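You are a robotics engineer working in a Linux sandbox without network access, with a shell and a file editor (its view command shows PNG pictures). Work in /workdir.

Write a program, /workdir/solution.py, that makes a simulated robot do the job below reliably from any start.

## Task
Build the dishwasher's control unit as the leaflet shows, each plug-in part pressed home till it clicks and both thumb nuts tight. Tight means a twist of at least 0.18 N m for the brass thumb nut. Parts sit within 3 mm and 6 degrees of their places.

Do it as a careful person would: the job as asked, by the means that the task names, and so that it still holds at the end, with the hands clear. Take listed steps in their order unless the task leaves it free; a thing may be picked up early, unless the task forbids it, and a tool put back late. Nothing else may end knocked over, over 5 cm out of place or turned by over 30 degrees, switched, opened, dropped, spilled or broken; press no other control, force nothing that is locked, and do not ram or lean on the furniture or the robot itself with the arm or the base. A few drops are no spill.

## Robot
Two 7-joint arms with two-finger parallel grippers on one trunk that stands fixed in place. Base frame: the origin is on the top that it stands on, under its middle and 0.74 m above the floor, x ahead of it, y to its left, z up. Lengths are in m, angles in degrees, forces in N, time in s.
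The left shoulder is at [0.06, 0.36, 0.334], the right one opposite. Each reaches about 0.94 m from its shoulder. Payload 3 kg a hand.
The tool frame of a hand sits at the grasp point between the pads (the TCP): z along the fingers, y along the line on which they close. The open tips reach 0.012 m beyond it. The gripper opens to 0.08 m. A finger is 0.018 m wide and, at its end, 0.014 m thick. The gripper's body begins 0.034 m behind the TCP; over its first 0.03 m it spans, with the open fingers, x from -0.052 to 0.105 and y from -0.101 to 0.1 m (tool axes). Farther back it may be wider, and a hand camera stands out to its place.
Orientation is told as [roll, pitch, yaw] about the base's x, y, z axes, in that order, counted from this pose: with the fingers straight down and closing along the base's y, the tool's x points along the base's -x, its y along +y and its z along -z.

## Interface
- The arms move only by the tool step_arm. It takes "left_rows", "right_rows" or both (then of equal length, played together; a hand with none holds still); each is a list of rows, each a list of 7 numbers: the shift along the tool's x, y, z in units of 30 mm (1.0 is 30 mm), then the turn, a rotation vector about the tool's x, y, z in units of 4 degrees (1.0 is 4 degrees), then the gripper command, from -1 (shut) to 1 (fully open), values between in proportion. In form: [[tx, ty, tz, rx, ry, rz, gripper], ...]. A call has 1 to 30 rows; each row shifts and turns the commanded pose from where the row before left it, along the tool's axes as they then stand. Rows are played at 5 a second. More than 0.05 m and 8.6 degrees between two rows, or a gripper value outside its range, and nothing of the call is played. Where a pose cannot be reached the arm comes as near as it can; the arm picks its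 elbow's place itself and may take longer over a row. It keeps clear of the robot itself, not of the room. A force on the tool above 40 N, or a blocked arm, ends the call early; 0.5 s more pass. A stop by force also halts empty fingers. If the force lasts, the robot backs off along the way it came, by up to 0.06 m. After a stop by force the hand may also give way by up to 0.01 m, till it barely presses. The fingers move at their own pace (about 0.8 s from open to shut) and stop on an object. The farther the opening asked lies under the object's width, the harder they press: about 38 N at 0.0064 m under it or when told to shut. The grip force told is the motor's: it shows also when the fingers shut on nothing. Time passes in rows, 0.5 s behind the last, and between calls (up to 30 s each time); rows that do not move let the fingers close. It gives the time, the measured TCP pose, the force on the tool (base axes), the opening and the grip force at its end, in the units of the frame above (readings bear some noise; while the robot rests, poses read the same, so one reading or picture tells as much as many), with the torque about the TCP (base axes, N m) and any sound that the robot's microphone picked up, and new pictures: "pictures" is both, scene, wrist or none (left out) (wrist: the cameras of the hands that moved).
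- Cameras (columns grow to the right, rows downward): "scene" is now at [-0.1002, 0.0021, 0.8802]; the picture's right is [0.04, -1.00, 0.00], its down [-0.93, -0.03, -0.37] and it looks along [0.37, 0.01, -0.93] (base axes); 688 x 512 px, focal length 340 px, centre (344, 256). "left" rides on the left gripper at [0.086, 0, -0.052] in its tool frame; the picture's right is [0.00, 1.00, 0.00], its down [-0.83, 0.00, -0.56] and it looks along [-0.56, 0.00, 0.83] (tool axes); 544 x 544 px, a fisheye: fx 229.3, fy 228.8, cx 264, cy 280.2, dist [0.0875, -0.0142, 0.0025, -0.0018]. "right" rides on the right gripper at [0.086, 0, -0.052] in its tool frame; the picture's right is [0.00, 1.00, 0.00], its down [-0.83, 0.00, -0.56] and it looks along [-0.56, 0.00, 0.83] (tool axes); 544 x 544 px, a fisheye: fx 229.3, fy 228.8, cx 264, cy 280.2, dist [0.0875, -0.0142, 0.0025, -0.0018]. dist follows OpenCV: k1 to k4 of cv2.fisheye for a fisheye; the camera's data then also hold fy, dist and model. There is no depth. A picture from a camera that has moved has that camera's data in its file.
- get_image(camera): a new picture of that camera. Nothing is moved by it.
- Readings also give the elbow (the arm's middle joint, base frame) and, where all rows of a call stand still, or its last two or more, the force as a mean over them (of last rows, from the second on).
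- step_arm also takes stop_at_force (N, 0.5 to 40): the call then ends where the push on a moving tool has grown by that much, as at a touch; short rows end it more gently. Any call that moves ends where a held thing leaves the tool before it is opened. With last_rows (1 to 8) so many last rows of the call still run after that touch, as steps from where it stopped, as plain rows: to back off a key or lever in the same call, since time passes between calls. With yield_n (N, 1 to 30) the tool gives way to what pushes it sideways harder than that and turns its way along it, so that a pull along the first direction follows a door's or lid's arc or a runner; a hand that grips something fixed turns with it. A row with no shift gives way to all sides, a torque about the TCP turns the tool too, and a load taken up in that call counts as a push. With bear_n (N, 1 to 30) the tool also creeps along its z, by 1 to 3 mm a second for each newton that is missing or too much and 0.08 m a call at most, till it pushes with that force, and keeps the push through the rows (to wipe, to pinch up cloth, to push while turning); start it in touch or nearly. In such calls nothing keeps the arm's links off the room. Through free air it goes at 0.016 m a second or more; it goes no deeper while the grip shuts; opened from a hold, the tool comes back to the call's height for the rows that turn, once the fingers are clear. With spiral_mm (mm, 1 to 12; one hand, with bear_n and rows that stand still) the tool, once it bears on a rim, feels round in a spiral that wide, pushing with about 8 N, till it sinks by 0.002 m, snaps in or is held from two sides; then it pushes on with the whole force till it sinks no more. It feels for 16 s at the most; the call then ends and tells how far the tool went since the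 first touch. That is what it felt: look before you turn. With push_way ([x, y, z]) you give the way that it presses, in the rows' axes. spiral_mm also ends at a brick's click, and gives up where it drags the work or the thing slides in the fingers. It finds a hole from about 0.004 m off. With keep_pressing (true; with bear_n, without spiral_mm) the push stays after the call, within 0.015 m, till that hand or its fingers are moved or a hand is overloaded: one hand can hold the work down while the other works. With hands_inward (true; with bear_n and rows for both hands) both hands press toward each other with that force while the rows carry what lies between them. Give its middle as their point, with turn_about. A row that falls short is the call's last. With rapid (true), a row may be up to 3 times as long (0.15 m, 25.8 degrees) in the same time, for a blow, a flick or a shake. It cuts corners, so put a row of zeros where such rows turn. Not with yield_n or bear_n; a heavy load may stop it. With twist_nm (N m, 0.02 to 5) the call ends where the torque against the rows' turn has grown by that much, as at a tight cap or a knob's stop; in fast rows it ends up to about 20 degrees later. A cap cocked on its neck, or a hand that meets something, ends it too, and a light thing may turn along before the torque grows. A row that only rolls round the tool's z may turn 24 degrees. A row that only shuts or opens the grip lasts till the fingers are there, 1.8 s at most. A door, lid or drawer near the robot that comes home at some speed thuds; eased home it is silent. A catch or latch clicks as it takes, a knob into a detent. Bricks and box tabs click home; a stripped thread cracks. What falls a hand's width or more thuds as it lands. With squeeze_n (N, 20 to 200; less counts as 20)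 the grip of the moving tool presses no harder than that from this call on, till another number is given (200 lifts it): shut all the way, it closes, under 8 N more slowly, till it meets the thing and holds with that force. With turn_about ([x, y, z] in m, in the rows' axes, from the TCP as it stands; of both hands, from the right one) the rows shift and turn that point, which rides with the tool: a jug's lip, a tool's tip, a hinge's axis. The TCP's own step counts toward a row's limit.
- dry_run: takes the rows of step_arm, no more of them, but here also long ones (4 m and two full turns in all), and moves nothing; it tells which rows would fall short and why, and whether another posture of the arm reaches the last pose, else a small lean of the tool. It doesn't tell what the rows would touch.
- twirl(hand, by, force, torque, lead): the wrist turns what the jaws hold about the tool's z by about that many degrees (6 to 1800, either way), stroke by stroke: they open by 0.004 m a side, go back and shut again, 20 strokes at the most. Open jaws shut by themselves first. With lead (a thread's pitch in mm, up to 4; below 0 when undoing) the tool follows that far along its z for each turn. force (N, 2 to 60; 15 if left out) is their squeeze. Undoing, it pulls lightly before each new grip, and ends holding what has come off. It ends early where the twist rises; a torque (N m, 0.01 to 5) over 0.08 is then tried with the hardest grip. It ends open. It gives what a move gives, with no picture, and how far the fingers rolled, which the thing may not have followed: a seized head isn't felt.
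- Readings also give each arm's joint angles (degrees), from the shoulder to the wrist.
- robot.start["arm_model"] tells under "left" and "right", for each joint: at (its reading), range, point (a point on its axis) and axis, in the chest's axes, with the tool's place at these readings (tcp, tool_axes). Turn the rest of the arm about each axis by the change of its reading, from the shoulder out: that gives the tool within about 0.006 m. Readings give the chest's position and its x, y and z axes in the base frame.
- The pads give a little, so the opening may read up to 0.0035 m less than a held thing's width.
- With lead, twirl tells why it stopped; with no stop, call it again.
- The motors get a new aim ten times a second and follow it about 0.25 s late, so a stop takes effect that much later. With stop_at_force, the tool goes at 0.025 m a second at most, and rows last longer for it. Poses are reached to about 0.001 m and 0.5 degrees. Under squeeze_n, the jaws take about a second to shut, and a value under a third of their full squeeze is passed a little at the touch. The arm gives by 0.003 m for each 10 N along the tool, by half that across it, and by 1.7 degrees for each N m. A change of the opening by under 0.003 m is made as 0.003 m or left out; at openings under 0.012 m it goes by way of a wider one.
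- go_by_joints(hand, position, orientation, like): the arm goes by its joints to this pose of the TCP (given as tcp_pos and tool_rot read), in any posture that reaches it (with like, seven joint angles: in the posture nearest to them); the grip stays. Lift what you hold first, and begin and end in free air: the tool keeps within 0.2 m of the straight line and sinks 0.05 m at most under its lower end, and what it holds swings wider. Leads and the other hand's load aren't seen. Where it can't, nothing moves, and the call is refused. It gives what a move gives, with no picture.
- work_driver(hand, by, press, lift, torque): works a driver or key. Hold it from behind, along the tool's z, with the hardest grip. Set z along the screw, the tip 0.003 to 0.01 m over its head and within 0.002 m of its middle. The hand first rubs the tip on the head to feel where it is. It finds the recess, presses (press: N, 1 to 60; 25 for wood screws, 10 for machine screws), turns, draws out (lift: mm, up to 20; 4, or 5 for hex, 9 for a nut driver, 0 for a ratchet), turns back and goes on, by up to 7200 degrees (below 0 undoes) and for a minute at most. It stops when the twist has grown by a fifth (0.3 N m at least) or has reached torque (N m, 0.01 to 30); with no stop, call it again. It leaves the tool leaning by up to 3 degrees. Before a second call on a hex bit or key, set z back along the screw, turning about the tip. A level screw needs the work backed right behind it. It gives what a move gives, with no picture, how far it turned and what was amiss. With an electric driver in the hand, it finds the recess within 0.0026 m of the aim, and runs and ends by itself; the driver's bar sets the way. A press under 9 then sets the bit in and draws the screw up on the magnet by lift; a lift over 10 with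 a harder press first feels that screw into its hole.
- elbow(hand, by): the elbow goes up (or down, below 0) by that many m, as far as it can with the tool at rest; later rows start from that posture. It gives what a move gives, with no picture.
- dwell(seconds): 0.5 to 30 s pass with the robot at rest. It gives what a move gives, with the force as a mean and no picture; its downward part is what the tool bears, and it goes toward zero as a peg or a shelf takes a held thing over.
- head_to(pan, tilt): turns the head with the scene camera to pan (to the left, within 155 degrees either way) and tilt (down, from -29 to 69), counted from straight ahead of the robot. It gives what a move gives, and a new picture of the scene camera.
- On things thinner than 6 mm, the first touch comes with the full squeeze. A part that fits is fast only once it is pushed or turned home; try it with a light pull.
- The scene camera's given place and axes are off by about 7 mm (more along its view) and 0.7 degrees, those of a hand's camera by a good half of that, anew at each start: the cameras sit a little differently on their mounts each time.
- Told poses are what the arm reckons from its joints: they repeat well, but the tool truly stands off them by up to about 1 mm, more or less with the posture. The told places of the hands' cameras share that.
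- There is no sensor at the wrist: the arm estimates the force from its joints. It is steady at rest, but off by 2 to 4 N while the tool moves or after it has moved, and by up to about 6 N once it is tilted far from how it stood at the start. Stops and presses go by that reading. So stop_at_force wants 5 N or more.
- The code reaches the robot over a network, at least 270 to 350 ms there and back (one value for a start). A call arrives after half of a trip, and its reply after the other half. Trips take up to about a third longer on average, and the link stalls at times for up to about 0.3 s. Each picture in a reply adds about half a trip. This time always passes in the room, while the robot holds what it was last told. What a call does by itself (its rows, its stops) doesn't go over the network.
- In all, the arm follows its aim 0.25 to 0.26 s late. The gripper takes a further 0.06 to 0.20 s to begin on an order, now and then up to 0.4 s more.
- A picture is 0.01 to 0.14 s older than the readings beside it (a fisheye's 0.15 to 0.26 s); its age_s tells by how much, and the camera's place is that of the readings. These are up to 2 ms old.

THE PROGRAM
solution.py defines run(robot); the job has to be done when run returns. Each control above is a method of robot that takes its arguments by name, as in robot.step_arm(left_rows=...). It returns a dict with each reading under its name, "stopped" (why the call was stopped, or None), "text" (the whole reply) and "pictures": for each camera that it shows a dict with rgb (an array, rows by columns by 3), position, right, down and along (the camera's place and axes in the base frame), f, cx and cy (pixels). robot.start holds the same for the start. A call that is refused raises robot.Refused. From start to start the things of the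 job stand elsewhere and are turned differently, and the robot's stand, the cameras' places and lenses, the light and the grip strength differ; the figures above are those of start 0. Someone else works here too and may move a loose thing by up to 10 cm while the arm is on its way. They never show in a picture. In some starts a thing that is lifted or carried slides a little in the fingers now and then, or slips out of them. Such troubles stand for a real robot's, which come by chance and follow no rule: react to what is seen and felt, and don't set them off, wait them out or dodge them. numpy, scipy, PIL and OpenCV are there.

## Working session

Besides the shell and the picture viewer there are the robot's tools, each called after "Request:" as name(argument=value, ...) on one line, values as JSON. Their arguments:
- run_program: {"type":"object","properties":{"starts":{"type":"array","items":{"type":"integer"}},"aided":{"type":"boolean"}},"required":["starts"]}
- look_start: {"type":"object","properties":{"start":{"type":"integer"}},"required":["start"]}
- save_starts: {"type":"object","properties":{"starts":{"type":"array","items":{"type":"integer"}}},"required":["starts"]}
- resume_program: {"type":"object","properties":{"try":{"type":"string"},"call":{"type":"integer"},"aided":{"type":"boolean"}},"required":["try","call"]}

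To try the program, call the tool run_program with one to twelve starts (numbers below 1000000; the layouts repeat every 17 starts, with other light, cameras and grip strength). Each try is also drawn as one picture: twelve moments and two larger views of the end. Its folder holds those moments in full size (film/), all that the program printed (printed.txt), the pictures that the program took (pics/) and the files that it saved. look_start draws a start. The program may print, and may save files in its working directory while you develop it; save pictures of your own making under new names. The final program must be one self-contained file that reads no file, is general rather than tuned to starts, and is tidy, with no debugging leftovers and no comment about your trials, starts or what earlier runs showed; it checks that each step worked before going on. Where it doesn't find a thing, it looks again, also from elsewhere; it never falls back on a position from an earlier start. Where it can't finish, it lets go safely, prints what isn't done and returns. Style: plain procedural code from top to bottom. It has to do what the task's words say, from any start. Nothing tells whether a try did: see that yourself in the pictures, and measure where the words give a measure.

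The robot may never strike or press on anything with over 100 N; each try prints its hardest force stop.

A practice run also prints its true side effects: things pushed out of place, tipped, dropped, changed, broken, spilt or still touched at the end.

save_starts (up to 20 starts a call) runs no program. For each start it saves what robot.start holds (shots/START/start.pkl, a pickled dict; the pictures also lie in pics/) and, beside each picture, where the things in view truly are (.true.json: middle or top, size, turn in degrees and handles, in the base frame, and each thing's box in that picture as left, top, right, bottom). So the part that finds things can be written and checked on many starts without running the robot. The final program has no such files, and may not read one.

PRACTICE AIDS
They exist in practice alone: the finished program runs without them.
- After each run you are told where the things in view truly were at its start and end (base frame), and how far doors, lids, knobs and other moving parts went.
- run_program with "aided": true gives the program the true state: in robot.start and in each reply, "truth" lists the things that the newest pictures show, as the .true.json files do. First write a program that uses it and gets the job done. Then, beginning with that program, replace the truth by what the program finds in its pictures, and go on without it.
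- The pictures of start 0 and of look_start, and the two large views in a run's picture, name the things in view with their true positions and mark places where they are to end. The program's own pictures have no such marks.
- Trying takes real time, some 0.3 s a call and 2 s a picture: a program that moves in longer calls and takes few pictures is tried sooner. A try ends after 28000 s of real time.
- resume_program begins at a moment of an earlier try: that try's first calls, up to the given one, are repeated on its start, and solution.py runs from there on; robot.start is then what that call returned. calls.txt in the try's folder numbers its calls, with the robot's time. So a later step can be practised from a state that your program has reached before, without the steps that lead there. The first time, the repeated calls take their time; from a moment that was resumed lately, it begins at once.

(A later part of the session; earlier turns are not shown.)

```bash
cd /workdir && wc -l src/*.py && cat src/10_geometry.py src/20_robot.py src/30_things.py
```

```text
  137 src/10_geometry.py
  110 src/20_robot.py
  109 src/30_things.py
  272 src/40_motion.py
   97 src/50_pictures.py
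  152 src/55_board.py
  232 src/60_parts.py
   65 src/62_astray.py
  198 src/65_looking.py
  258 src/70_planning.py
  335 src/80_handling.py
   25 src/90_run.py
 1990 total
"""Builds the dishwasher's control unit: plug-in parts, spacers, splash guard and thumb nuts.

The hand cameras find the things by fitting their outlines. Each part is moved with grasps that a
collision model picks; parts that lie on a side are first stood up on the table.
Lengths are in m and angles in degrees. A pose is a place p and a rotation matrix R.
"""
import collections
import heapq
import itertools

import cv2
import numpy as np
from scipy.optimize import least_squares, linear_sum_assignment
from scipy.spatial.transform import Rotation

MM = 0.001
EYE = np.eye(3)
UP = np.array([0.0, 0.0, 1.0])
HANDS = ("left", "right")
OTHER = {"left": "right", "right": "left"}


# ---------------------------------------------------------------- geometry

def turn(axis, angle):
    """Rotation matrices about the x (0), y (1) or z (2) axis."""
    a = np.radians(np.asarray(angle, float))
    i, j = (axis + 1) % 3, (axis + 2) % 3
    m = np.zeros(a.shape + (3, 3))
    m[..., axis, axis] = 1
    m[..., i, i] = m[..., j, j] = np.cos(a)
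    m[..., j, i], m[..., i, j] = np.sin(a), -np.sin(a)
    return m


def spin(vector):
    return Rotation.from_rotvec(vector, degrees=True).as_matrix()


def spin_of(R):
    return Rotation.from_matrix(R).as_rotvec(degrees=True)


def norm(v):
    return np.sqrt(np.einsum("...i,...i->...", v, v))


def apply(R, v):
    return (R @ np.asarray(v, float)[..., None])[..., 0]


def heading(v):
    return np.degrees(np.arctan2(v[1], v[0]))


def lattice(*axes):
    return np.stack(np.meshgrid(*axes, indexing="ij"), -1).reshape(-1, len(axes))


def solid(centre, half=(0, 0, 0), radius=0.0, R=EYE):
    """A box with rounded surroundings, given in mm, as one row of 16 numbers."""
    return np.r_[np.multiply(centre, MM), np.multiply(half, MM), np.ravel(R), radius * MM]


def axes_of(solids):
    return solids[..., 6:15].reshape(solids.shape[:-1] + (3, 3))


def placed(solids, p, R):
    """The solids carried to one pose or to many."""
    p, R = np.asarray(p)[..., None, :], np.asarray(R)[..., None, :, :]
    centres = p + apply(R, solids[:, :3])
    out = np.array(np.broadcast_to(solids, centres.shape[:-1] + (16,)))
    out[..., :3] = centres
    out[..., 6:15] = (R @ axes_of(solids)).reshape(R.shape[:-3] + (len(solids), 9))
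    return out


def swollen(solids, by):
    return solids + by * np.eye(16)[15]


def lowest(solids):
    return (solids[..., 2] - (abs(axes_of(solids)[..., 2, :]) * solids[..., 3:6]).sum(-1) - solids[..., 15]).min(-1)


def in_frames(points, solids):
    """Each point in the frame of each solid: points by solids by 3."""
    A = axes_of(solids)
    local = points @ A.transpose(1, 0, 2).reshape(3, -1)
    return local.reshape(len(points), len(solids), 3) - np.einsum("ni,nij->nj", solids[:, :3], A)


def distances(points, solids):
    """Distance from each point to each solid."""
    return norm(np.maximum(abs(in_frames(points, solids)) - solids[:, 3:6], 0)) - solids[:, 15]


def separation(a, b):
    """The widest gap along any separating axis of boxes that are paired row by row."""
    C = axes_of(a).transpose(0, 2, 1) @ axes_of(b)
    t = np.einsum("ni,nij->nj", b[:, :3] - a[:, :3], axes_of(a))
    ha, hb, D = a[:, 3:6], b[:, 3:6], abs(C)
    u, v = [1, 2, 0], [2, 0, 1]
    faces_a = abs(t) - ha - apply(D, hb)
    faces_b = abs(np.einsum("ni,nij->nj", t, C)) - hb - np.einsum("ni,nij->nj", ha, D)
    edges = (abs(t[:, v, None] * C[:, u] - t[:, u, None] * C[:, v]) - ha[:, u, None] * D[:, v]
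             - ha[:, v, None] * D[:, u] - hb[:, None, u] * D[:, :, v] - hb[:, None, v] * D[:, :, u] - 1e-5)
    edges /= np.sqrt(np.maximum(1 - C * C, 1e-6))
    return np.maximum(np.maximum(faces_a, faces_b).max(1), edges.max((1, 2))) - a[:, 15] - b[:, 15]


def clearance(movers, fixed):
    """The least gap between each set of moving solids and the fixed ones; exact only when small."""
    a = movers.reshape(-1, 16)
    size = norm(a[:, 3:6])
    gaps = distances(a[:, :3], fixed) - (size + a[:, 15])[:, None]
    i, j = np.nonzero((gaps < 0.03) & (size > 0)[:, None])
    if len(i):
        b = fixed[j]
        local = np.einsum("ni,nij->nj", b[:, :3] - a[i, :3], axes_of(a[i]))
        from_b = norm(np.maximum(abs(local) - a[i, 3:6], 0)) - norm(b[:, 3:6]) - a[i, 15] - b[:, 15]
        gaps[i, j] = np.maximum(gaps[i, j], np.maximum(from_b, separation(a[i], b)))
    return gaps.min(1, initial=1.0).reshape(movers.shape[:-1]).min(-1)


def hidden(eye, points, solids):
    """Which points lie behind or in one of the solids, seen from the eye."""
    start = in_frames(eye[None], solids)
    way = in_frames(points, solids) - start
    way[abs(way) < 1e-9] = 1e-9
    half = solids[:, 3:6] + 0.85 * solids[:, 15:]
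    t0, t1 = (-half - start) / way, (half - start) / way
    enter, leave = np.minimum(t0, t1).max(2), np.maximum(t0, t1).min(2)
    return ((enter < leave) & (enter > 0) & (enter < 1)).any(1)


# ---------------------------------------------------------------- the robot's shape and kinematics

SHOULDER = {"left": np.array([0.06, 0.36, 0.334]), "right": np.array([0.06, -0.36, 0.334])}
SIGN = {"left": np.array([-1.0, 1, -1, 1, -1, 1, -1]), "right": np.ones(7)}
LOW = np.array([-164.0, -90, -164, 6, -164, -25, -209])
HIGH = np.array([164.0, 90, 164, 173, 164, 141, 119])
UPPER_ARM = np.array([0.0825, 0, 0.316])
FOREARM = np.array([-0.0825, 0, 0.384])
WRIST = np.array([-0.088, 0, 0.207])
DOWNWARD = np.diag([-1.0, 1.0, -1.0])
CAMERA_AT = np.array([0.0865, 0, -0.052])
CAMERA_DIP = 55.7
FULL_OPENING = 0.08

# Balls round the right arm's links, by the joint that carries them; the left arm is its mirror image.
LINKS = {
    0: [solid((0, -72, 0), radius=62), solid((0, -35, -70), radius=58)],
    1: [solid((0, 72, 0), radius=62), solid((0, 30, 70), radius=60), solid((0, 0, 150), radius=62)],
    2: [solid((-75, 5, -85), radius=62), solid((0, 58, 0), radius=60)],
    3: [solid((0, -58, 0), radius=60), solid((-70, -5, 75), radius=62)],
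    4: [solid((0, 0, -235), radius=60), solid((0, 50, -165), radius=46), solid((0, 82, -90), radius=42),
        solid((0, 78, 0), radius=58)],
    5: [solid((0, 8, 0), radius=56), solid((-88, 0, -22), radius=58), solid((-88, 0, 35), radius=50)],
    6: [solid((0, 0, -125), radius=50), solid((-42, -42, -125), radius=32)],
}
MIRROR = {"left": np.r_[1, -1, np.ones(14)], "right": np.ones(16)}
PALM_BALLS = np.array([solid((0, y, -70), radius=38) for y in (-70, 70)] + [solid((93, 0, -64), radius=24)])
PALM = np.array([
    solid((0, 0, -55), (18, 100, 20), 2.5), solid((0, 0, -85), (22, 97, 17), 2.5),
    solid((0, 0, -97), (31, 31, 9), 2), solid((-36, 0, -62), (16, 18, 16), 2),
    solid((93, 0, -64), (12, 15, 12), 2.5, turn(1, 34)), solid((56, 0, -81), (30, 5, 4), 2, turn(1, -22))])
MAST = np.array(
    [solid((0, 0, 26), (43, 17, 24), 2, turn(2, yaw)) for yaw in (0, 45, 90, 135)]
    + [solid((0, 0, 65), (26, 26, 15), 6), solid((-14, 0, 93), (89, 25, 5), 3), solid((-78, 0, 106), (12, 12, 4), 14),
       solid((-82, 0, 500), (13, 13, 400), 8, turn(1, -11.5))])
FEET = np.array([part for y in (360, -360) for part in (
    solid((58, y, 72), (0.01, 0.01, 55), 76), solid((60, y, 240), (0.01, 0.01, 70), 60),
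    solid((-45, y, 30), (55, 50, 25), 35))])
STAND = np.r_[MAST, FEET]
TABLE = np.array([solid((0, 0, -500), (3000, 3000, 500))])
FENCE = np.array([solid((x, 0, 0), (500, 3000, 3000)) for x in (-900, 1400)]
                 + [solid((0, y, 0), (3000, 500, 3000)) for y in (-1500, 1500)])


def tool(yaw, tilt=0.0):
    """The tool pointing down, turned by yaw; a positive tilt raises its camera side."""
    return turn(2, yaw) @ turn(1, tilt) @ DOWNWARD


def fingers(opening):
    """The fingers' solids in the tool frame."""
    y = opening / MM / 2
    return np.array([part for s in (-1, 1) for part in (
        solid((0, s * (y + 7.3), 3), (8.8, 7.3, 9), 0.3),
        solid((0, s * (y + 17), -12), (9, 3, 10), 0.5, turn(0, s * 33)),
        solid((0, s * (y + 17), -28), (10, 9, 8), 0.5))])


def frames(hand, joints):
    """Place and rotation of each link; the last is the tool's pose."""
    q = np.asarray(joints, float) * SIGN[hand]
    R = [turn(2, q[..., 0])]
    for i in range(1, 7):
        R.append(R[-1] @ turn(1 if i % 2 else 2, q[..., i]))
    shoulder = np.broadcast_to(SHOULDER[hand], q.shape[:-1] + (3,))
    elbow = shoulder + R[2] @ UPPER_ARM
    wrist = elbow + R[3] @ FOREARM
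    return list(zip((shoulder, shoulder, elbow, elbow, wrist, wrist, wrist + R[5] @ WRIST), R))


def arm_solids(hand, joints, first=0):
    poses = frames(hand, joints)
    return np.concatenate([placed(LINKS[i] * MIRROR[hand], *poses[i]) for i in range(first, 7)], -2)


def folding(hand, joints):
    """The gap between the arm's own shoulder and its wrist or hand."""
    balls = np.concatenate([arm_solids(hand, joints), placed(PALM_BALLS, *frames(hand, joints)[6])], -2)
    wrist, shoulder = balls[..., 9:, None, :], balls[..., None, :5, :]
    return (norm(wrist[..., :3] - shoulder[..., :3]) - wrist[..., 15] - shoulder[..., 15]).min((-2, -1))


def postures(hand, p, R):
    """All joint angles that give this tool pose, in small steps of the last joint."""
    q7 = np.tile(np.arange(LOW[6] + 5, HIGH[6] - 4, 2.0) * SIGN[hand][6], 4)
    wrist_side, shoulder_side = np.repeat([[1, -1, 1, -1], [1, 1, -1, -1]], len(q7) // 4, 1)
    R6 = R @ turn(2, -q7)
    v = SHOULDER[hand] - p + R6 @ WRIST
    c = (norm(v) ** 2 - UPPER_ARM @ UPPER_ARM - FOREARM @ FOREARM) / (2 * norm(UPPER_ARM) * norm(FOREARM))
    q4 = np.degrees(np.arccos(np.clip(c, -1, 1))) + heading(UPPER_ARM[::-2]) - heading(FOREARM[::-2])
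    v4, v6 = -(turn(1, -q4) @ UPPER_ARM + FOREARM), np.einsum("nji,nj->ni", R6, v)
    k = v4[:, 2] / np.hypot(v6[:, 0], v6[:, 2])
    q6 = np.degrees(np.arctan2(-v6[:, 0], v6[:, 2]) + wrist_side * np.arccos(np.clip(k, -1, 1)))
    q5 = heading(v4.T) - heading(apply(turn(1, q6), v6).T)
    R3 = R6 @ turn(1, -q6) @ turn(2, -q5) @ turn(1, -q4)
    q1 = heading(shoulder_side * R3[:, :, 2].T)
    q2 = shoulder_side * np.degrees(np.arccos(np.clip(R3[:, 2, 2], -1, 1)))
    q3 = heading(shoulder_side * np.array([-R3[:, 2, 0], R3[:, 2, 1]]))
    middle = (LOW + HIGH) / 2
    q = (np.stack([q1, q2, q3, q4, q5, q6, q7], 1) * SIGN[hand] - middle + 180) % 360 - 180 + middle
    return q[(abs(c) < 1) & (abs(k) < 1) & ((q > LOW + 4) & (q < HIGH - 4)).all(1) & (q[:, 3] > 42)]


def strain(q):
    """How awkward postures are: near a joint's limit, twisted or stretched."""
    room = np.minimum(q - LOW, HIGH - q) / [1, 1, 1, 0.6, 1, 1, 1]
    return ((np.maximum(25 - room, 0) ** 2).sum(-1) / 80 + (q[..., 2] / 70) ** 2 + (q[..., 4] / 80) ** 2
            + (q[..., 0] / 130) ** 2 + (np.maximum(75 - q[..., 3], 0) / 20) ** 2)


# ---------------------------------------------------------------- the things of the job

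# What tells a part's top: the colour at the places "on" against that at "off" (mm to either side of its
# middle, "proud" of its face), weighed so that it comes to about 1 for the top and 0 for a plain face.
DISC = dict(on=(4, 5), off=(9.3,), proud=0, gain=(0.3, 0.3, 0.3), base=0)
LID = dict(on=(0, 4), off=(22, 26), proud=0, gain=(0.05, 2.05, -1.95), base=1.1)
LABEL = dict(on=(0, 2, 3.5), off=(10, 13), proud=0, gain=(1.2, 1.2, 1.2), base=0)
WHITE_PRINT = dict(on=(3, 4, 5), off=(9.5, 10.5), proud=0, gain=(0.7, 0.7, 0.7), base=0)
DARK_PRINT = dict(on=(3.5, 4.5, 5.5), off=(0, 10), proud=0, gain=(-7, 0, 0), base=0)
THIN_NUMBER = dict(on=(0.6, 1.8, 9.8), off=(5.5, 6.5), proud=0, gain=(-4, -4, 0), base=0)
BOLD_NUMBER = dict(on=(0.6, 1.8), off=(5.5, 6.5), proud=0, gain=(-5, 0, 0), base=0)
LOOP = dict(on=(0, 2, 4), off=(13, 15), proud=6.5, gain=(2.5, -2.5, 0), base=0)

# size: the body in mm, with z along the way it is plugged in; seats: where it goes on the board, in mm;
# tint: red less green, blue less green and brightness against the table, as logarithms.
KINDS = {
    "buzzer": dict(size=(22, 22, 20), round=True, seats=[(36, 52)], mark=DISC, tint=(0.04, 0.02, -0.4)),
    "capacitor": dict(size=(28, 28, 43.6), round=True, seats=[(-18, 52)], mark=LID, tint=(0.29, 0.76, -0.45)),
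    "program module": dict(size=(15.6, 42, 32), round=False, seats=[(88, 50)], mark=LABEL, tint=(0, 0.06, 0.3)),
    "small relay": dict(size=(19.6, 27.4, 26), round=False, seats=[(-76, 0), (-28, 0), (20, 0)], mark=WHITE_PRINT,
                        tint=(0.02, 0.05, -1.15)),
    "heater relay": dict(size=(28, 32, 30), round=False, seats=[(78, 0)], mark=DARK_PRINT, tint=(0.65, -0.62, -0.2)),
    "yellow fuse": dict(size=(12.6, 27.6, 24.4), round=False, seats=[(-36, -50)], mark=THIN_NUMBER,
                        tint=(0.15, -0.97, 0.3)),
    "red fuse": dict(size=(12.6, 27.6, 24.4), round=False, seats=[(-80, -50)], mark=BOLD_NUMBER,
                     tint=(1.5, -0.1, -0.55)),
    "blue jumper": dict(size=(14.8, 22.8, 21.8), round=False, seats=[(74, -50)], mark=LOOP, tint=(-0.55, 0.75, -0.3)),
    "white jumper": dict(size=(14.8, 22.8, 21.8), round=False, seats=[(26, -50)], mark=LOOP, tint=(0.05, 0, 0.65)),
    "spacer": dict(size=(17.6, 17.6, 52), round=True, seats=[(-127, 0), (127, 0)], mark=None, tint=(0.02, 0, 0.25)),
    "guard": dict(size=(51, 12, 21), round=False, seats=[(0, 0)], mark=None, tint=(0, 0.05, -1.1)),
    "thumb nut": dict(size=(25.6, 25.6, 12.6), round=True, seats=[(-127, 0), (127, 0)], mark=None,
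                      tint=(0.33, -0.68, -0.75)),
}
BOARD_TOP = 12 * MM
RIM_TOP = 20 * MM
STUD_TOP = 84 * MM
PLATE = np.array([280, 80, 3]) * MM
LEVELS = {"guard": 67 * MM, "thumb nut": 67 * MM}
BOARD = np.array([
    solid((0, 0, 5), (142, 85, 5), 1), solid((0, 0, 10), (115, 80, 9.5)),
    solid((-82, 52, 31), (24, 10, 20), 1), solid((-82, 52, 30.5), (10.5, 17, 9.5), 4.5),
    solid((-127, 0, 42), (0.01, 0.01, 39), 3.5), solid((127, 0, 42), (0.01, 0.01, 39), 3.5)])
LEAFLET_SLOPE = 60.0
LEAFLET_SIZE = np.array([303, 422]) * MM
LEAFLET = np.array([
    solid((78, 0, 132), (152, 211, 3), 6, turn(1, -LEAFLET_SLOPE)), solid((135, 0, 55), (55, 200, 55), 6),
    solid((100, 0, 0), (98, 210, 4), 3)])
BENCH_AIR = np.array([solid((500, 0, 130), (340, 700, 140))])

world = {}


def size_of(kind):
    return np.array(KINDS[kind]["size"]) * MM


def extent(kind, R):
    """How far the body of a part that is turned in this way extends along each axis."""
    size = size_of(kind)
    return size[0] * norm(R[:, :2]) + size[2] * abs(R[:, 2]) if KINDS[kind]["round"] else abs(R) @ size


def shape_of(kind, margin=1.0):
    """A thing's solids about the middle of its body; the guard's body is its handle."""
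    half = np.array(KINDS[kind]["size"]) / 2
    shape = [solid((0, 0, 0), half, margin)]
    if KINDS[kind]["round"]:
        shape = [solid((0, 0, 0), half * [1, 0.38, 1], margin, turn(2, yaw)) for yaw in (0, 45, 90, 135)]
    if KINDS[kind]["mark"] is LOOP:
        shape.append(solid((0, 0, half[2] + 4), (1.5, 8, 4), margin))
    if kind == "guard":
        shape.append(solid((0, 0, -half[2] - PLATE[2] / MM / 2), PLATE / MM / 2, margin))
    return np.array(shape)


def flat_pose(spot):
    """The pose of something that stands on the table at (x, y, yaw)."""
    return np.array([spot[0], spot[1], 0.0]), turn(2, spot[2])


def on_board(points):
    p, R = flat_pose(world["board"])
    return p + np.asarray(points, float) @ R.T


def furnishings():
    """The solids of the board and the leaflet; while they are unknown, all the room they may take."""
    if world["leaflet"] is None:
        return BENCH_AIR
    return np.r_[placed(LEAFLET, *flat_pose(world["leaflet"])), placed(BOARD, *flat_pose(world["board"]))]


def seat_pose(kind, seat):
    """Where the middle of a fitted part belongs, and the board's rotation."""
    level = LEVELS.get(kind, BOARD_TOP) + size_of(kind)[2] / 2
    return on_board([seat[0] * MM, seat[1] * MM, level]), turn(2, world["board"][2])


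def screens():
    """The large fixed things that may hide something from a camera."""
    return STAND if world["leaflet"] is None else np.r_[STAND, furnishings()[:2]]


def part_solids(skip=None):
    shapes = [placed(shape_of(part["kind"], part["margin"]), part["p"], part["R"]) for part in world["parts"]
              if part is not skip and part["state"] in ("loose", "astray", "fitted")]
    return np.concatenate(shapes + [np.zeros((0, 16))])
```

```bash
cd /workdir && cat src/40_motion.py
```

```text
# ---------------------------------------------------------------- moving

PARKED = np.array([-55.0, -15, 0, 125, 0, 70, -55])
CREEP_STEP = 0.0012


class Dropped(Exception):
    """The part that a hand carried has slipped out of its fingers."""


def command(control, **arguments):
    """Calls one of the robot's controls and keeps its readings."""
    reply = getattr(world["robot"], control)(**arguments)
    world["told"].update({name: value for name, value in reply.items() if name != "pictures"})
    return reply


def check_load(hand):
    if world["load"][hand] and (opening(hand) < 0.007 or "left the tool" in str(world["told"]["stopped"])):
        raise Dropped


def joints(hand):
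    return np.array(world["told"][hand + "_joint angles"])


def tcp(hand):
    told = world["told"]
    R = Rotation.from_euler("xyz", told[hand + "_tool_rot"], degrees=True).as_matrix() @ DOWNWARD
    return np.array(told[hand + "_tcp_pos"]), R


def opening(hand):
    return world["told"][hand + "_grip_width"]


def loads():
    """The solids of what the hands hold."""
    held = [placed(placed(shape_of(load[0]), *load[1:]), *tcp(hand)) for hand, load in world["load"].items() if load]
    return np.concatenate(held + [TABLE[:0]])


def opaque_parts():
    """The solids of the parts, but for the guard's clear plate."""
    solids = np.r_[part_solids(), loads()]
    return solids[solids[:, 3] < 0.1]


def hand_solids(width, load=None):
    """The hand in the tool frame, with the part that it holds as (kind, p, R)."""
    shape = np.r_[PALM, fingers(width)]
    return shape if load is None else np.r_[shape, placed(shape_of(load[0]), load[1], load[2])]


def whole_arm(hand, q):
    return np.r_[arm_solids(hand, q), placed(hand_solids(FULL_OPENING), *frames(hand, q)[6])]


def surroundings(hand, skip=None, other=None):
    """All that this arm must keep clear of, with the other arm parked unless its joints are given.

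    The arms' controller stays well away from the robot's feet and from the other arm."""
    arm = whole_arm(OTHER[hand], PARKED if other is None else other)
    shoulder = solid(SHOULDER[hand] / MM, radius=105)
    return np.r_[TABLE, FENCE, MAST, swollen(np.r_[FEET, arm], 0.027), [shoulder], furnishings(), part_solids(skip)]


def stance(hand, p, R, fixed, near=None, within=28):
    """The best posture for a tool pose and its cost, or None; with near, the one next to that."""
    q = postures(hand, p, R)
    if near is None:
        q = q[np.argsort(strain(q))[:24]]
    else:
        change = abs(q - near) * [0.45, 1, 0.45, 1, 1, 1, 1]
        q = q[[i for i in np.argsort(norm(change))[:3] if change[i].max() < within]]
    if not len(q):
        return None
    gap = np.minimum(clearance(arm_solids(hand, q, 2), fixed), folding(hand, q) - 0.018)
    cost = strain(q) + np.maximum(0.03 - gap, 0) * 80 + 1000 * (gap < 0.004)
    return (q[cost.argmin()], cost.min()) if cost.min() < 1000 else None


def swing_is_free(hand, qa, qb, shape, fixed):
    """Whether the arm can go straight from one posture to another by its joints.

    It has to stay above anything unknown on the table, and away from what is known, as far as its ends allow."""
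    q = np.linspace(qa, qb, 4 + int(abs(qb - qa).max() / 2.5))
    p, R = frames(hand, q)[6]
    line = np.linspace(p[0], p[-1], len(q))
    if norm(p - line).max() > 0.17 or p[:, 2].min() < min(p[0, 2], p[-1, 2]) - 0.035:
        return False
    movers = np.concatenate([arm_solids(hand, q, 2), placed(shape, p, R)], 1)

    def is_kept(gap, usual):
        wanted = np.minimum(gap[0] + 0.1 * norm(p - p[0]), gap[-1] + 0.1 * norm(p - p[-1])) - 0.002
        return bool((gap >= np.minimum(wanted, usual)).all())

    return (is_kept(lowest(movers), 0.058) and is_kept(folding(hand, q), 0.018)
            and is_kept(clearance(movers, fixed[1:]), 0.018))


def waypoints(hand, start, goal, fixed):
    """Postures by way of which the arm can mostly get from start to goal."""
    stops = []
    for q in (start, goal):
        p, R = frames(hand, q)[6]
        for shift in (0.05 * UP, 0.14 * UP, -0.1 * R[:, 2], 0.3 * UP):
            found = stance(hand, p + shift, R, fixed, q, 90)
            stops += [found[0]] if found else []
        easy = np.array([np.clip(q[0], -40, 60), -10, 0, 115, 0, 75, np.clip(q[6], -180, 90)])
        stops += [easy, (q + easy) / 2, (q + easy) / 2 + [0, -10, 0, -20, 0, 0, 0], q + [0, 0, 0, -25, 0, 0, 0]]
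    middle = (start + goal) / 2
    stops += [middle, middle + [0, -15, 0, -10, 0, 0, 0], middle + [0, -30, 0, -20, 0, 0, 0]]
    return np.array(stops + [[q1, -10, 0, 115, 0, 75, middle[6]] for q1 in (-30, 10, 45)])


def detours(hand, start, goal, is_roomy, is_open):
    """The postures of a winding way from start to goal, found by growing random trees from both; maybe none."""
    random, trees = np.random.default_rng(1), ([[start]], [[goal]])
    places = [[frames(hand, q)[6][0]] for q in (start, goal)]
    ceiling = max(places[0][0][2], places[1][0][2]) + 0.25
    for i in range(1600):
        tree, other = trees[i % 2], trees[1 - i % 2]
        target = places[random.integers(2)][0] + random.normal(size=3) * [0.2, 0.2, 0.08] + 0.08 * UP
        chain = tree[norm(places[i % 2] - target).argmin()]
        p, R = frames(hand, chain[-1])[6]
        p = p + (target - p) * min(1, random.uniform(0.03, 0.12) / norm(target - p))
        near = chain[-1] + np.clip(other[0][0] - chain[-1], -10, 10) + random.normal(size=7) * 8
        q = postures(hand, p, spin(random.normal(size=3) * [8, 8, 20]) @ R if i % 3 else frames(hand, near)[6][1])
        if not len(q) or p[2] > ceiling:
            continue
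        q = q[norm(q - near).argmin()]
        if is_roomy(q) and is_open(chain[-1], q):
            tree.append(chain + [q])
            places[i % 2].append(p)
            nearest = min(other, key=lambda chain: norm(chain[-1] - q))
            if is_open(q, nearest[-1]):
                return np.array(tree[-1][1:] + nearest[1:])
    return np.zeros((0, 7))


def chain_through(nodes, is_open):
    """The quickest chain of open swings from the first node to the second, or None."""
    reached, queue = set(), [(0.0, 0.0, [0])]
    for _ in range(3000):
        while queue and queue[0][2][-1] in reached:
            heapq.heappop(queue)
        if not queue:
            break
        _, spent, chain = heapq.heappop(queue)
        last = chain[-1]
        if last and not is_open(nodes[chain[-2]], nodes[last]):
            continue
        if last == 1:
            return nodes[chain]
        reached.add(last)
        for i in set(range(len(nodes))) - reached:
            total = spent + 50 + abs(nodes[i] - nodes[last]).max()
            heapq.heappush(queue, (total + 1.3 * abs(nodes[i] - nodes[1]).max() + 50 * (i != 1), total, chain + [i]))
    return None


def route(hand, start, goal, shape, fixed, refused=()):
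    """The postures after the start on a free way to the goal, or None."""
    def is_open(qa, qb):
        tried = any(abs(np.r_[qa - a, qb - b]).max() < 4 or abs(np.r_[qa - b, qb - a]).max() < 4 for a, b in refused)
        return not tried and swing_is_free(hand, qa, qb, shape, fixed)

    def room(q):
        movers = np.concatenate([arm_solids(hand, q, 2), placed(shape, *frames(hand, q)[6])], -2)
        return np.minimum(np.minimum(clearance(movers, fixed), lowest(movers) - 0.04), folding(hand, q) - 0.018)

    if is_open(start, goal):
        return [goal]
    ends = np.array([start, goal])
    stops = np.clip(waypoints(hand, start, goal, fixed), LOW + 5, HIGH - 5)
    stops = stops[room(stops) > 0.012]
    if frames(hand, goal)[6][0][2] < frames(hand, start)[6][0][2]:
        ends = ends[::-1]
    chain = chain_through(np.r_[ends, stops], is_open)
    if chain is None:
        least, most = np.clip(room(ends).min() - 0.001, 0.004, 0.012), max(5, strain(ends).max() + 1)
        winding = detours(hand, start, goal, lambda q: strain(q) < most and room(q) > least, is_open)
        chain = chain_through(np.r_[ends, winding, stops], is_open) if len(winding) else None
    return None if chain is None else list(chain if (chain[0] == start).all() else chain[::-1])[1:]


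def swing(hand, goal):
    """Takes the arm to a posture through free air. Tells whether it got there."""
    refused = []
    for _ in range(5):
        chain = route(hand, joints(hand), goal, hand_solids(opening(hand), world["load"][hand]),
                      surroundings(hand, other=joints(OTHER[hand])), refused)
        if chain is None:
            return False
        for q in chain:
            p, R = frames(hand, q)[6]
            angles = Rotation.from_matrix(R @ DOWNWARD).as_euler("xyz", degrees=True)
            before = joints(hand)
            try:
                command("go_by_joints", hand=hand, position=p.tolist(), orientation=angles.tolist(), like=q.tolist())
            except world["robot"].Refused:
                refused.append((before, q))
                break
            arrived = norm(tcp(hand)[0] - p) < 0.004
            world["aim"][hand] = world["in_air"][hand] = (p, R) if arrived else tcp(hand)
            check_load(hand)
            if not arrived:
                refused.append((joints(hand), q))
                break
        else:
            return True
    return False


def park(hand):
    return abs(joints(hand) - PARKED).max() < 12 or swing(hand, PARKED)


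def travel(hand, goal):
    """Parks the other arm and takes this one to a posture."""
    world["active"] = hand
    park(OTHER[hand])
    return swing(hand, goal)


def glide(hand, p=None, R=None, width=None, step=0.025, creep=0.0, rests=0, **options):
    """Moves the tool along a straight line, over the last stretch of length creep very slowly.

    The fingers are told to go to that width. Gives the reply."""
    p0, R0 = world["aim"][hand]
    p, R = p0 if p is None else p, R0 if R is None else R
    if width is not None:
        world["grip"][hand] = float(np.clip(2 * width / FULL_OPENING - 1, -1, 1))
    twist, length = spin_of(R0.T @ R), norm(p - p0) + 1e-9
    slow = np.linspace(max(1 - creep / length, 0), 1, 1 + int(np.ceil(min(creep, length) / CREEP_STEP)))
    n = int(np.clip(np.ceil(slow[0] * max(length / step, norm(twist) / 6)), 1, 31 - rests - len(slow)))
    shares = np.r_[np.linspace(0, slow[0], n + 1), slow[1:], np.ones(rests)]
    rows = [[*((R0 @ spin(twist * done)).T @ (p - p0) * more / 0.03), *(twist * more / 4), world["grip"][hand]]
            for done, more in zip(shares, np.diff(shares))]
    reply = command("step_arm", **{hand + "_rows": np.array(rows, float).tolist()}, **options)
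    arrived = not reply["stopped"] and "bear_n" not in options and norm(tcp(hand)[0] - p) < 0.003
    world["aim"][hand] = (p, R) if arrived else tcp(hand)
    check_load(hand)
    return reply


def viewpoint(target, distances_, dips, yaws, hands=HANDS, liking=None):
    """A hand and posture from which a camera sees the target well, or None."""
    options = []
    for hand in hands:
        fixed = surroundings(hand)
        views = lattice(distances_, dips, yaws)
        R = tool(views[:, 2], views[:, 1] - CAMERA_DIP)
        eyes = target - views[:, :1] * apply(turn(2, views[:, 2]) @ turn(1, views[:, 1]), [1, 0, 0])
        p = eyes - R @ CAMERA_AT
        shape = hand_solids(FULL_OPENING, world["load"][hand])
        free = clearance(placed(shape, p, R), fixed) > 0.015
        cost = (views[:, 0] - distances_[0]) * 30 + abs(views[:, 1] - dips[0]) / 12
        cost = cost + (0 if liking is None else liking(eyes)) + (hand != world["active"])
        bound = np.inf
        for i in np.flatnonzero(free)[np.argsort(cost[free])]:
            if cost[i] > bound:
                break
            found = stance(hand, p[i], R[i], fixed)
            if found and not hidden(eyes[i], target[None] + 0.012 * UP, screens())[0]:
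                total = cost[i] + found[1] / 2 + abs(found[0] - joints(hand)).max() / 90
                options.append((total, len(options), hand, found[0]))
                bound = min(bound, total - 0.5)
    return [option[2:] for option in sorted(options)]
```

```bash
cd /workdir && cat src/80_handling.py src/90_run.py
```

```text
# ---------------------------------------------------------------- handling the parts

TOUCH = 7.0
PRESSES = (14.0, 22.0, 30.0)
PITCH = 1.0 * MM
TIGHT = 0.28


def bar(hand, p, R):
    """Keeps later plans away from a tool pose that didn't work."""
    world["barred"].append((hand, p, R))


def tool_for(hand, p, R):
    """The tool's pose that puts the held part at this pose."""
    _, offset, tilt = world["load"][hand]
    return p - R @ tilt.T @ offset, R @ tilt.T


def held_pose(hand):
    (p, R), (_, offset, tilt) = tcp(hand), world["load"][hand]
    return p + R @ offset, R @ tilt


def height_over(hand, p):
    return tcp(hand)[0][2] - p[2]


def snapped(reply):
    return any(sound in str(reply.get("heard")) for sound in ("snap", "click"))


def rise(hand, **options):
    """Takes the tool straight up to the level at which it last stood in free air."""
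    return glide(hand, np.r_[world["aim"][hand][0][:2], world["in_air"][hand][0][2]], **options)


def let_go(hand, width):
    world["load"][hand] = None
    glide(hand, width=width)


def refit(part, picture):
    spot, rest = spot_of(part)
    spot, strength = fit_spot(part["kind"], rest, spot, [picture], 0.003 if part["margin"] < 3 else 0.0045)
    (p,), (R,) = resting(part["kind"], rest, spot[None])
    note("refit", (p - part["p"]) / MM, round(strength, 2))
    part.update(p=p, R=R, margin=1.0)


def take_hold(part, plan):
    """Brings the fingers round a part and shuts them. Tells whether they hold it."""
    hand, (p, R), (p0, R0) = plan["hand"], plan["grasp"], (part["p"], part["R"])
    carried = hand_solids(plan["width"], plan["load"])
    if not route(hand, plan["before"], plan["after"], carried, surroundings(hand, part)) or not travel(hand, plan["before"]):
        note("no route")
        bar(hand, p, R)
        return False
    above = world["in_air"][hand]
    glide(hand, width=plan["gap"])
    picture = look(hand)
    if part["state"] == "loose":
        refit(part, picture)
    change = part["R"] @ R0.T
    if part["state"] == "missing" or norm(part["p"] - p0) > 0.005 or norm(spin_of(change)) > 8:
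        return False
    p, R = part["p"] + change @ (p - p0), change @ R
    if not glide(hand, p + 0.6 * (above[0] - p), R, stop_at_force=TOUCH)["stopped"]:
        glide(hand, p, R, step=0.004, creep=0.004, stop_at_force=TOUCH)
    if norm(tcp(hand)[0] - p) > (0.006 if plan["rough"] else 0.003):
        note("blocked", (tcp(hand)[0] - p) / MM)
        glide(hand, *above)
        bar(hand, p, R)
        part["state"] = "missing" if part["state"] == "astray" else "loose"
        return False
    glide(hand, width=0)
    if not (0.008 if plan["rough"] else plan["width"] - 0.005) < opening(hand) < plan["width"] + 0.004:
        note("wrong width", opening(hand))
        glide(hand, width=plan["gap"])
        glide(hand, *above)
        bar(hand, p, R)
        part["state"] = "missing"
        return False
    (p, R), tilt = tcp(hand), plan["load"][2]
    world["load"][hand] = (part["kind"], R.T @ (part["p"] - p) * [1, 0, 1], tilt)
    part.update(state="held", R=R @ tilt)
    return True


def set_down(part, plan, goal, certain):
    """Lowers the held part onto the table and lets go; if something is in the way, it is lifted again.

    If it isn't certain how the part then stands, it is looked for anew."""
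    hand, above = plan["hand"], world["in_air"][plan["hand"]]
    p, R = tool_for(hand, *goal)
    glide(hand, np.r_[p[:2], tcp(hand)[0][2]], R)
    if not glide(hand, p + 0.012 * UP, stop_at_force=TOUCH)["stopped"]:
        glide(hand, p - 0.003 * UP, step=CREEP_STEP, stop_at_force=5)
    note("down", (tcp(hand)[0] - p) / MM)
    if height_over(hand, p) > (0.008 if certain else 0.02):
        bar(hand, p, R)
        rise(hand)
        return
    tipped = (goal[1].T @ UP) @ (part["R"].T @ UP) < 0.7
    part.update(state="loose" if certain else "missing", p=np.r_[held_pose(hand)[0][:2], goal[0][2]], R=goal[1],
                margin=2.0, since=world["taken"], top_known=not (tipped and KINDS[part["kind"]]["mark"]), fell=False)
    let_go(hand, plan["width"] + 0.01)
    if norm(above[0][:2] - p[:2]) > 0.02:
        glide(hand, *above)
    else:
        rise(hand)
    picture = look(hand)
    if part["state"] == "loose":
        refit(part, picture)


def push(hand, force, **options):
    """Bears straight down with this force. Tells whether something snapped in."""
    return snapped(glide(hand, rests=6, bear_n=force, push_way=(-UP @ tcp(hand)[1]).tolist(), **options))


def lower(hand, p, R, entry):
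    """Lowers the held part towards the tool position p till it touches; its hole begins at entry above p.

    Tells whether the part snapped in."""
    glide(hand, np.r_[p[:2], tcp(hand)[0][2]], R)
    reply = glide(hand, p + (entry + 0.008) * UP, step=0.012, stop_at_force=TOUCH)
    if not reply["stopped"]:
        reply = glide(hand, p - 0.003 * UP, step=0.0015 if entry < 0.03 else 0.003, stop_at_force=TOUCH)
    note("first stop", (tcp(hand)[0] - p) / MM)
    return snapped(reply)


def feel_in(hand, p, heights):
    """Feels for the hole in a narrow and then a wide spiral, while the tool stays over these heights above p.

    Tells whether the part snapped in."""
    for width, height in zip((4, 8), heights):
        if height_over(hand, p) > height and push(hand, PRESSES[0], spiral_mm=width):
            return True
        note("spiral", (tcp(hand)[0] - p) / MM)
    return False


def plug_in(part, plan, p, R):
    """Presses the held part into its socket till it snaps, at need with the finger tips from above."""
    hand, entry = plan["hand"], RIM_TOP - BOARD_TOP
    home = lower(hand, p, R, entry) or (height_over(hand, p) < entry - 0.0013 and push(hand, PRESSES[0]))
    home = home or feel_in(hand, p, [entry - 0.0022, entry - 0.0015])
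    if not home and height_over(hand, p) > entry + 0.006:
        return False
    home = home or any(push(hand, force) for force in PRESSES[1:])
    note("pressed", home, (tcp(hand)[0] - p) / MM)
    if not home and height_over(hand, p) > entry - 0.0015:
        return False
    top = seat_pose(part["kind"], plan["seat"])[0] + size_of(part["kind"])[2] / 2 * UP
    grip, load, level = tcp(hand), world["load"][hand], world["in_air"][hand][0][2]
    let_go(hand, plan["width"] + 0.004)
    rise(hand)
    if not home:
        glide(hand, np.r_[top[:2], level], tool(heading(-R[:, 0])), width=0.006)
        home = snapped(glide(hand, top + 0.011 * UP, step=0.004, creep=0.012, stop_at_force=TOUCH))
        home = home or any(push(hand, force) for force in PRESSES)
        note("finger tips", home, (tcp(hand)[0] - top) / MM)
        rise(hand)
    if not home:
        glide(hand, np.r_[grip[0][:2], level], grip[1], width=plan["width"] + 0.005)
        glide(hand, grip[0], step=0.004, stop_at_force=TOUCH)
        glide(hand, width=0)
        world["load"][hand] = load
        home = holds_fast(plan)
    return home


def holds_fast(plan):
    """Pulls lightly at a part in its socket. If it stays, it is pressed home and let go."""
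    hand = plan["hand"]
    if not glide(hand, tcp(hand)[0] + 0.008 * UP, step=0.001, stop_at_force=6)["stopped"]:
        return False
    note("holds fast")
    push(hand, PRESSES[1])
    let_go(hand, plan["width"] + 0.004)
    rise(hand)
    return True


def slip_over(part, plan, p, R):
    """Lowers the held spacer or guard over the studs and lets go. Tells whether it is down."""
    hand, entry = plan["hand"], STUD_TOP - LEVELS.get(part["kind"], BOARD_TOP)
    lower(hand, p, R, entry)
    feel_in(hand, p, [0.006, 0.006])
    if not -0.0025 < height_over(hand, p) < 0.01:
        return False
    let_go(hand, plan["width"] + 0.006)
    rise(hand)
    return True


def screw_on(part, plan, p, R):
    """Sets the held nut on its stud and turns it down. Tells whether it is tight."""
    hand = plan["hand"]
    lower(hand, p, R, STUD_TOP - LEVELS["thumb nut"])
    feel_in(hand, p, [0.011, 0.014])
    if not 0.003 < height_over(hand, p) < 0.014:
        return False
    start, turns, tight = tcp(hand)[0], 0.0, False
    world["load"][hand] = None
    for _ in range(14):
        reply = command("twirl", hand=hand, by=540, lead=PITCH / MM, torque=TIGHT)
        turns += reply.get("fingers rolled", 0) / 360
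        tight = "torque" in str(reply["stopped"]) and turns > 4.5
        note("twirl", round(turns, 1), (tcp(hand)[0] - p) / MM)
        world["aim"][hand] = tcp(hand)
        glide(hand, np.r_[start[:2], np.clip(start[2] - turns * PITCH, p[2], p[2] + 0.007)], R, plan["width"] + 0.012)
        if tight:
            break
    rise(hand)
    return tight


def check_board(picture):
    """Corrects the board's place by this picture. Tells whether it shows the board well enough."""
    for reach in (0.005, 0.012):
        spot = locate_board(picture, world["board"], reach)
        note("board", None if spot is None else (spot - world["board"]) / [MM, MM, 1])
        if spot is not None:
            set_board(spot)
            return True
    return False


def put_in(part, plan):
    """Fits the held part. If that fails, it is lifted off again."""
    hand, kind, yaw = plan["hand"], part["kind"], world["board"][2]
    if not (check_board(look(hand)) or world["board_checked"] or kind == "thumb nut"):
        return
    goal = seat_pose(kind, plan["seat"])[0], turn(2, world["board"][2] - yaw) @ plan["goal"][1]
    fitting = {"spacer": slip_over, "guard": slip_over, "thumb nut": screw_on}.get(kind, plug_in)
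    if fitting(part, plan, *tool_for(hand, *goal)):
        part.update(state="fitted", p=goal[0], R=goal[1], margin=0.3)
        check_board(look(hand))
    elif world["load"][hand]:
        rise(hand, step=0.012)
    else:
        part.update(state="missing", p=goal[0], fell=True)


def put_aside(part, plan):
    """Sets the held part down where it was taken, or else at any free place on the table."""
    hand, shape = plan["hand"], hand_solids(plan["width"] + 0.01)
    if not part.get("fell") and swing(hand, plan["before"]):
        set_down(part, plan, (part["p"], part["R"]), False)
    for *middle, yaw, _ in table_goals(part, plan["seat"], 2)(part["R"])[::5] if part["state"] == "held" else []:
        goal = np.array(middle), turn(2, yaw) @ part["R"]
        way = way_in(hand, *tool_for(hand, *goal), shape, surroundings(hand), HOVER, True)
        if way and swing(hand, way[1]):
            set_down(part, plan, goal, False)
        if part["state"] != "held":
            return


def move(part, plan):
    """Carries out a plan. A part that can't be brought to its goal is put aside; one that slips out is missing."""
    hand, in_socket = plan["hand"], part["state"] == "astray" and plan["final"] and KINDS[part["kind"]]["mark"]
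    if not take_hold(part, plan):
        return
    try:
        if in_socket and holds_fast(plan):
            part.update(state="fitted", p=plan["goal"][0], R=plan["goal"][1], margin=0.3)
            return
        glide(hand, *world["in_air"][hand], step=0.012)
        arrived = swing(hand, plan["after"])
        if not arrived:
            bar(hand, *tool_for(hand, *plan["goal"]))
        elif plan["final"]:
            put_in(part, plan)
        else:
            set_down(part, plan, plan["goal"], not plan["rough"])
        if part["state"] == "held":
            note("put back", arrived)
            put_aside(part, plan)
            world["board_checked"] = arrived and find_board_again()
    except Dropped:
        note("lost", held_pose(hand)[0])
        part.update(state="missing", p=held_pose(hand)[0] * [1, 1, 0], fell=True)
        world["load"][hand] = None
        glide(hand, *world["in_air"][hand])
        glide(hand, width=FULL_OPENING)


def plan_rescue(part, seat):
    """A plan for a part that fell on the board: it is fitted if it stands in its seat, else taken to the table."""
    p, R = seat_pose(part["kind"], seat)
    if norm((part["p"] - p)[:2]) > 0.004 or abs(part["R"][2, 2]) < 0.96 or world["rescues"] > 1:
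        return plan_shifting(part, seat)
    world["rescues"] += 1
    if not KINDS[part["kind"]]["round"] and abs(part["R"][:, 0] @ R[:, 0]) < 0.98:
        return plan_shifting(part, seat)
    part.update(p=np.r_[p[:2], part["p"][2]], R=R)
    if part["kind"] in ("spacer", "guard") and norm(part["p"] - p) < 0.006:
        part.update(state="fitted", p=p, margin=0.3)
        return None
    return plan_fitting(part, seat)


def fit(kind, seat):
    """Gets a part of this kind into its seat. Tells whether it is there."""
    world.update(barred=[], board_checked=False, rescues=0)
    for _ in range(30):
        checkpoint()
        find_missing(kind)
        choices = [part for part in world["parts"] if part["kind"] == kind and part["state"] in ("loose", "astray")]
        choices.sort(key=lambda part: (part["state"] == "loose", not is_upright(part),
                                       norm(part["p"] - seat_pose(kind, seat)[0])))
        for part in choices:
            if part["state"] == "loose" and not part["top_known"]:
                inspect(part)
            planner = {"loose": plan_move, "astray": plan_rescue}.get(part["state"])
            plan = planner and planner(part, seat)
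            note("plan", kind, seat, part["p"], part["R"][:, 2].round(1), plan and (plan["hand"], plan["final"], plan["rough"] and "rough", round(plan["cost"], 1)))
            if plan:
                move(part, dict(plan, seat=seat))
            if part["state"] == "fitted":
                return True
            if plan or part["state"] == "missing":
                break
        else:
            if not world["barred"]:
                return False
            world["barred"] = []
        if any(world["load"].values()):
            return False
    return False


# ---------------------------------------------------------------- the job

def run(robot):
    world.clear()
    world.update(robot=robot, told=dict(robot.start), parts=[], board=None, leaflet=None, active="left", pictures=[],
                 taken=0, barred=[], load={hand: None for hand in HANDS}, grip={hand: 1.0 for hand in HANDS},
                 mount={hand: np.zeros(6) for hand in HANDS}, random=np.random.default_rng(1))
    world.update(aim={hand: tcp(hand) for hand in HANDS}, in_air={hand: tcp(hand) for hand in HANDS})
    world["parts"] = [dict(kind=kind, state="missing") for kind in KINDS for _ in KINDS[kind]["seats"]]
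    world["steps"] = [(kind, seat) for kind in KINDS for seat in KINDS[kind]["seats"]]
    if not resume():
        for hand in HANDS:
            p, R = tcp(hand)
            glide(hand, np.r_[p[:2], max(p[2], 0.33)])
        if not take_stock():
            print("Not done: the board and the leaflet could not be found.")
            return
        find_missing()
    while world["steps"] and not enough() and fit(*world["steps"][0]):
        world["steps"].pop(0)
    checkpoint()
    for hand in HANDS:
        park(hand)
    if world["steps"]:
        print("Not done:", ", ".join(kind for kind, _ in world["steps"]))
```

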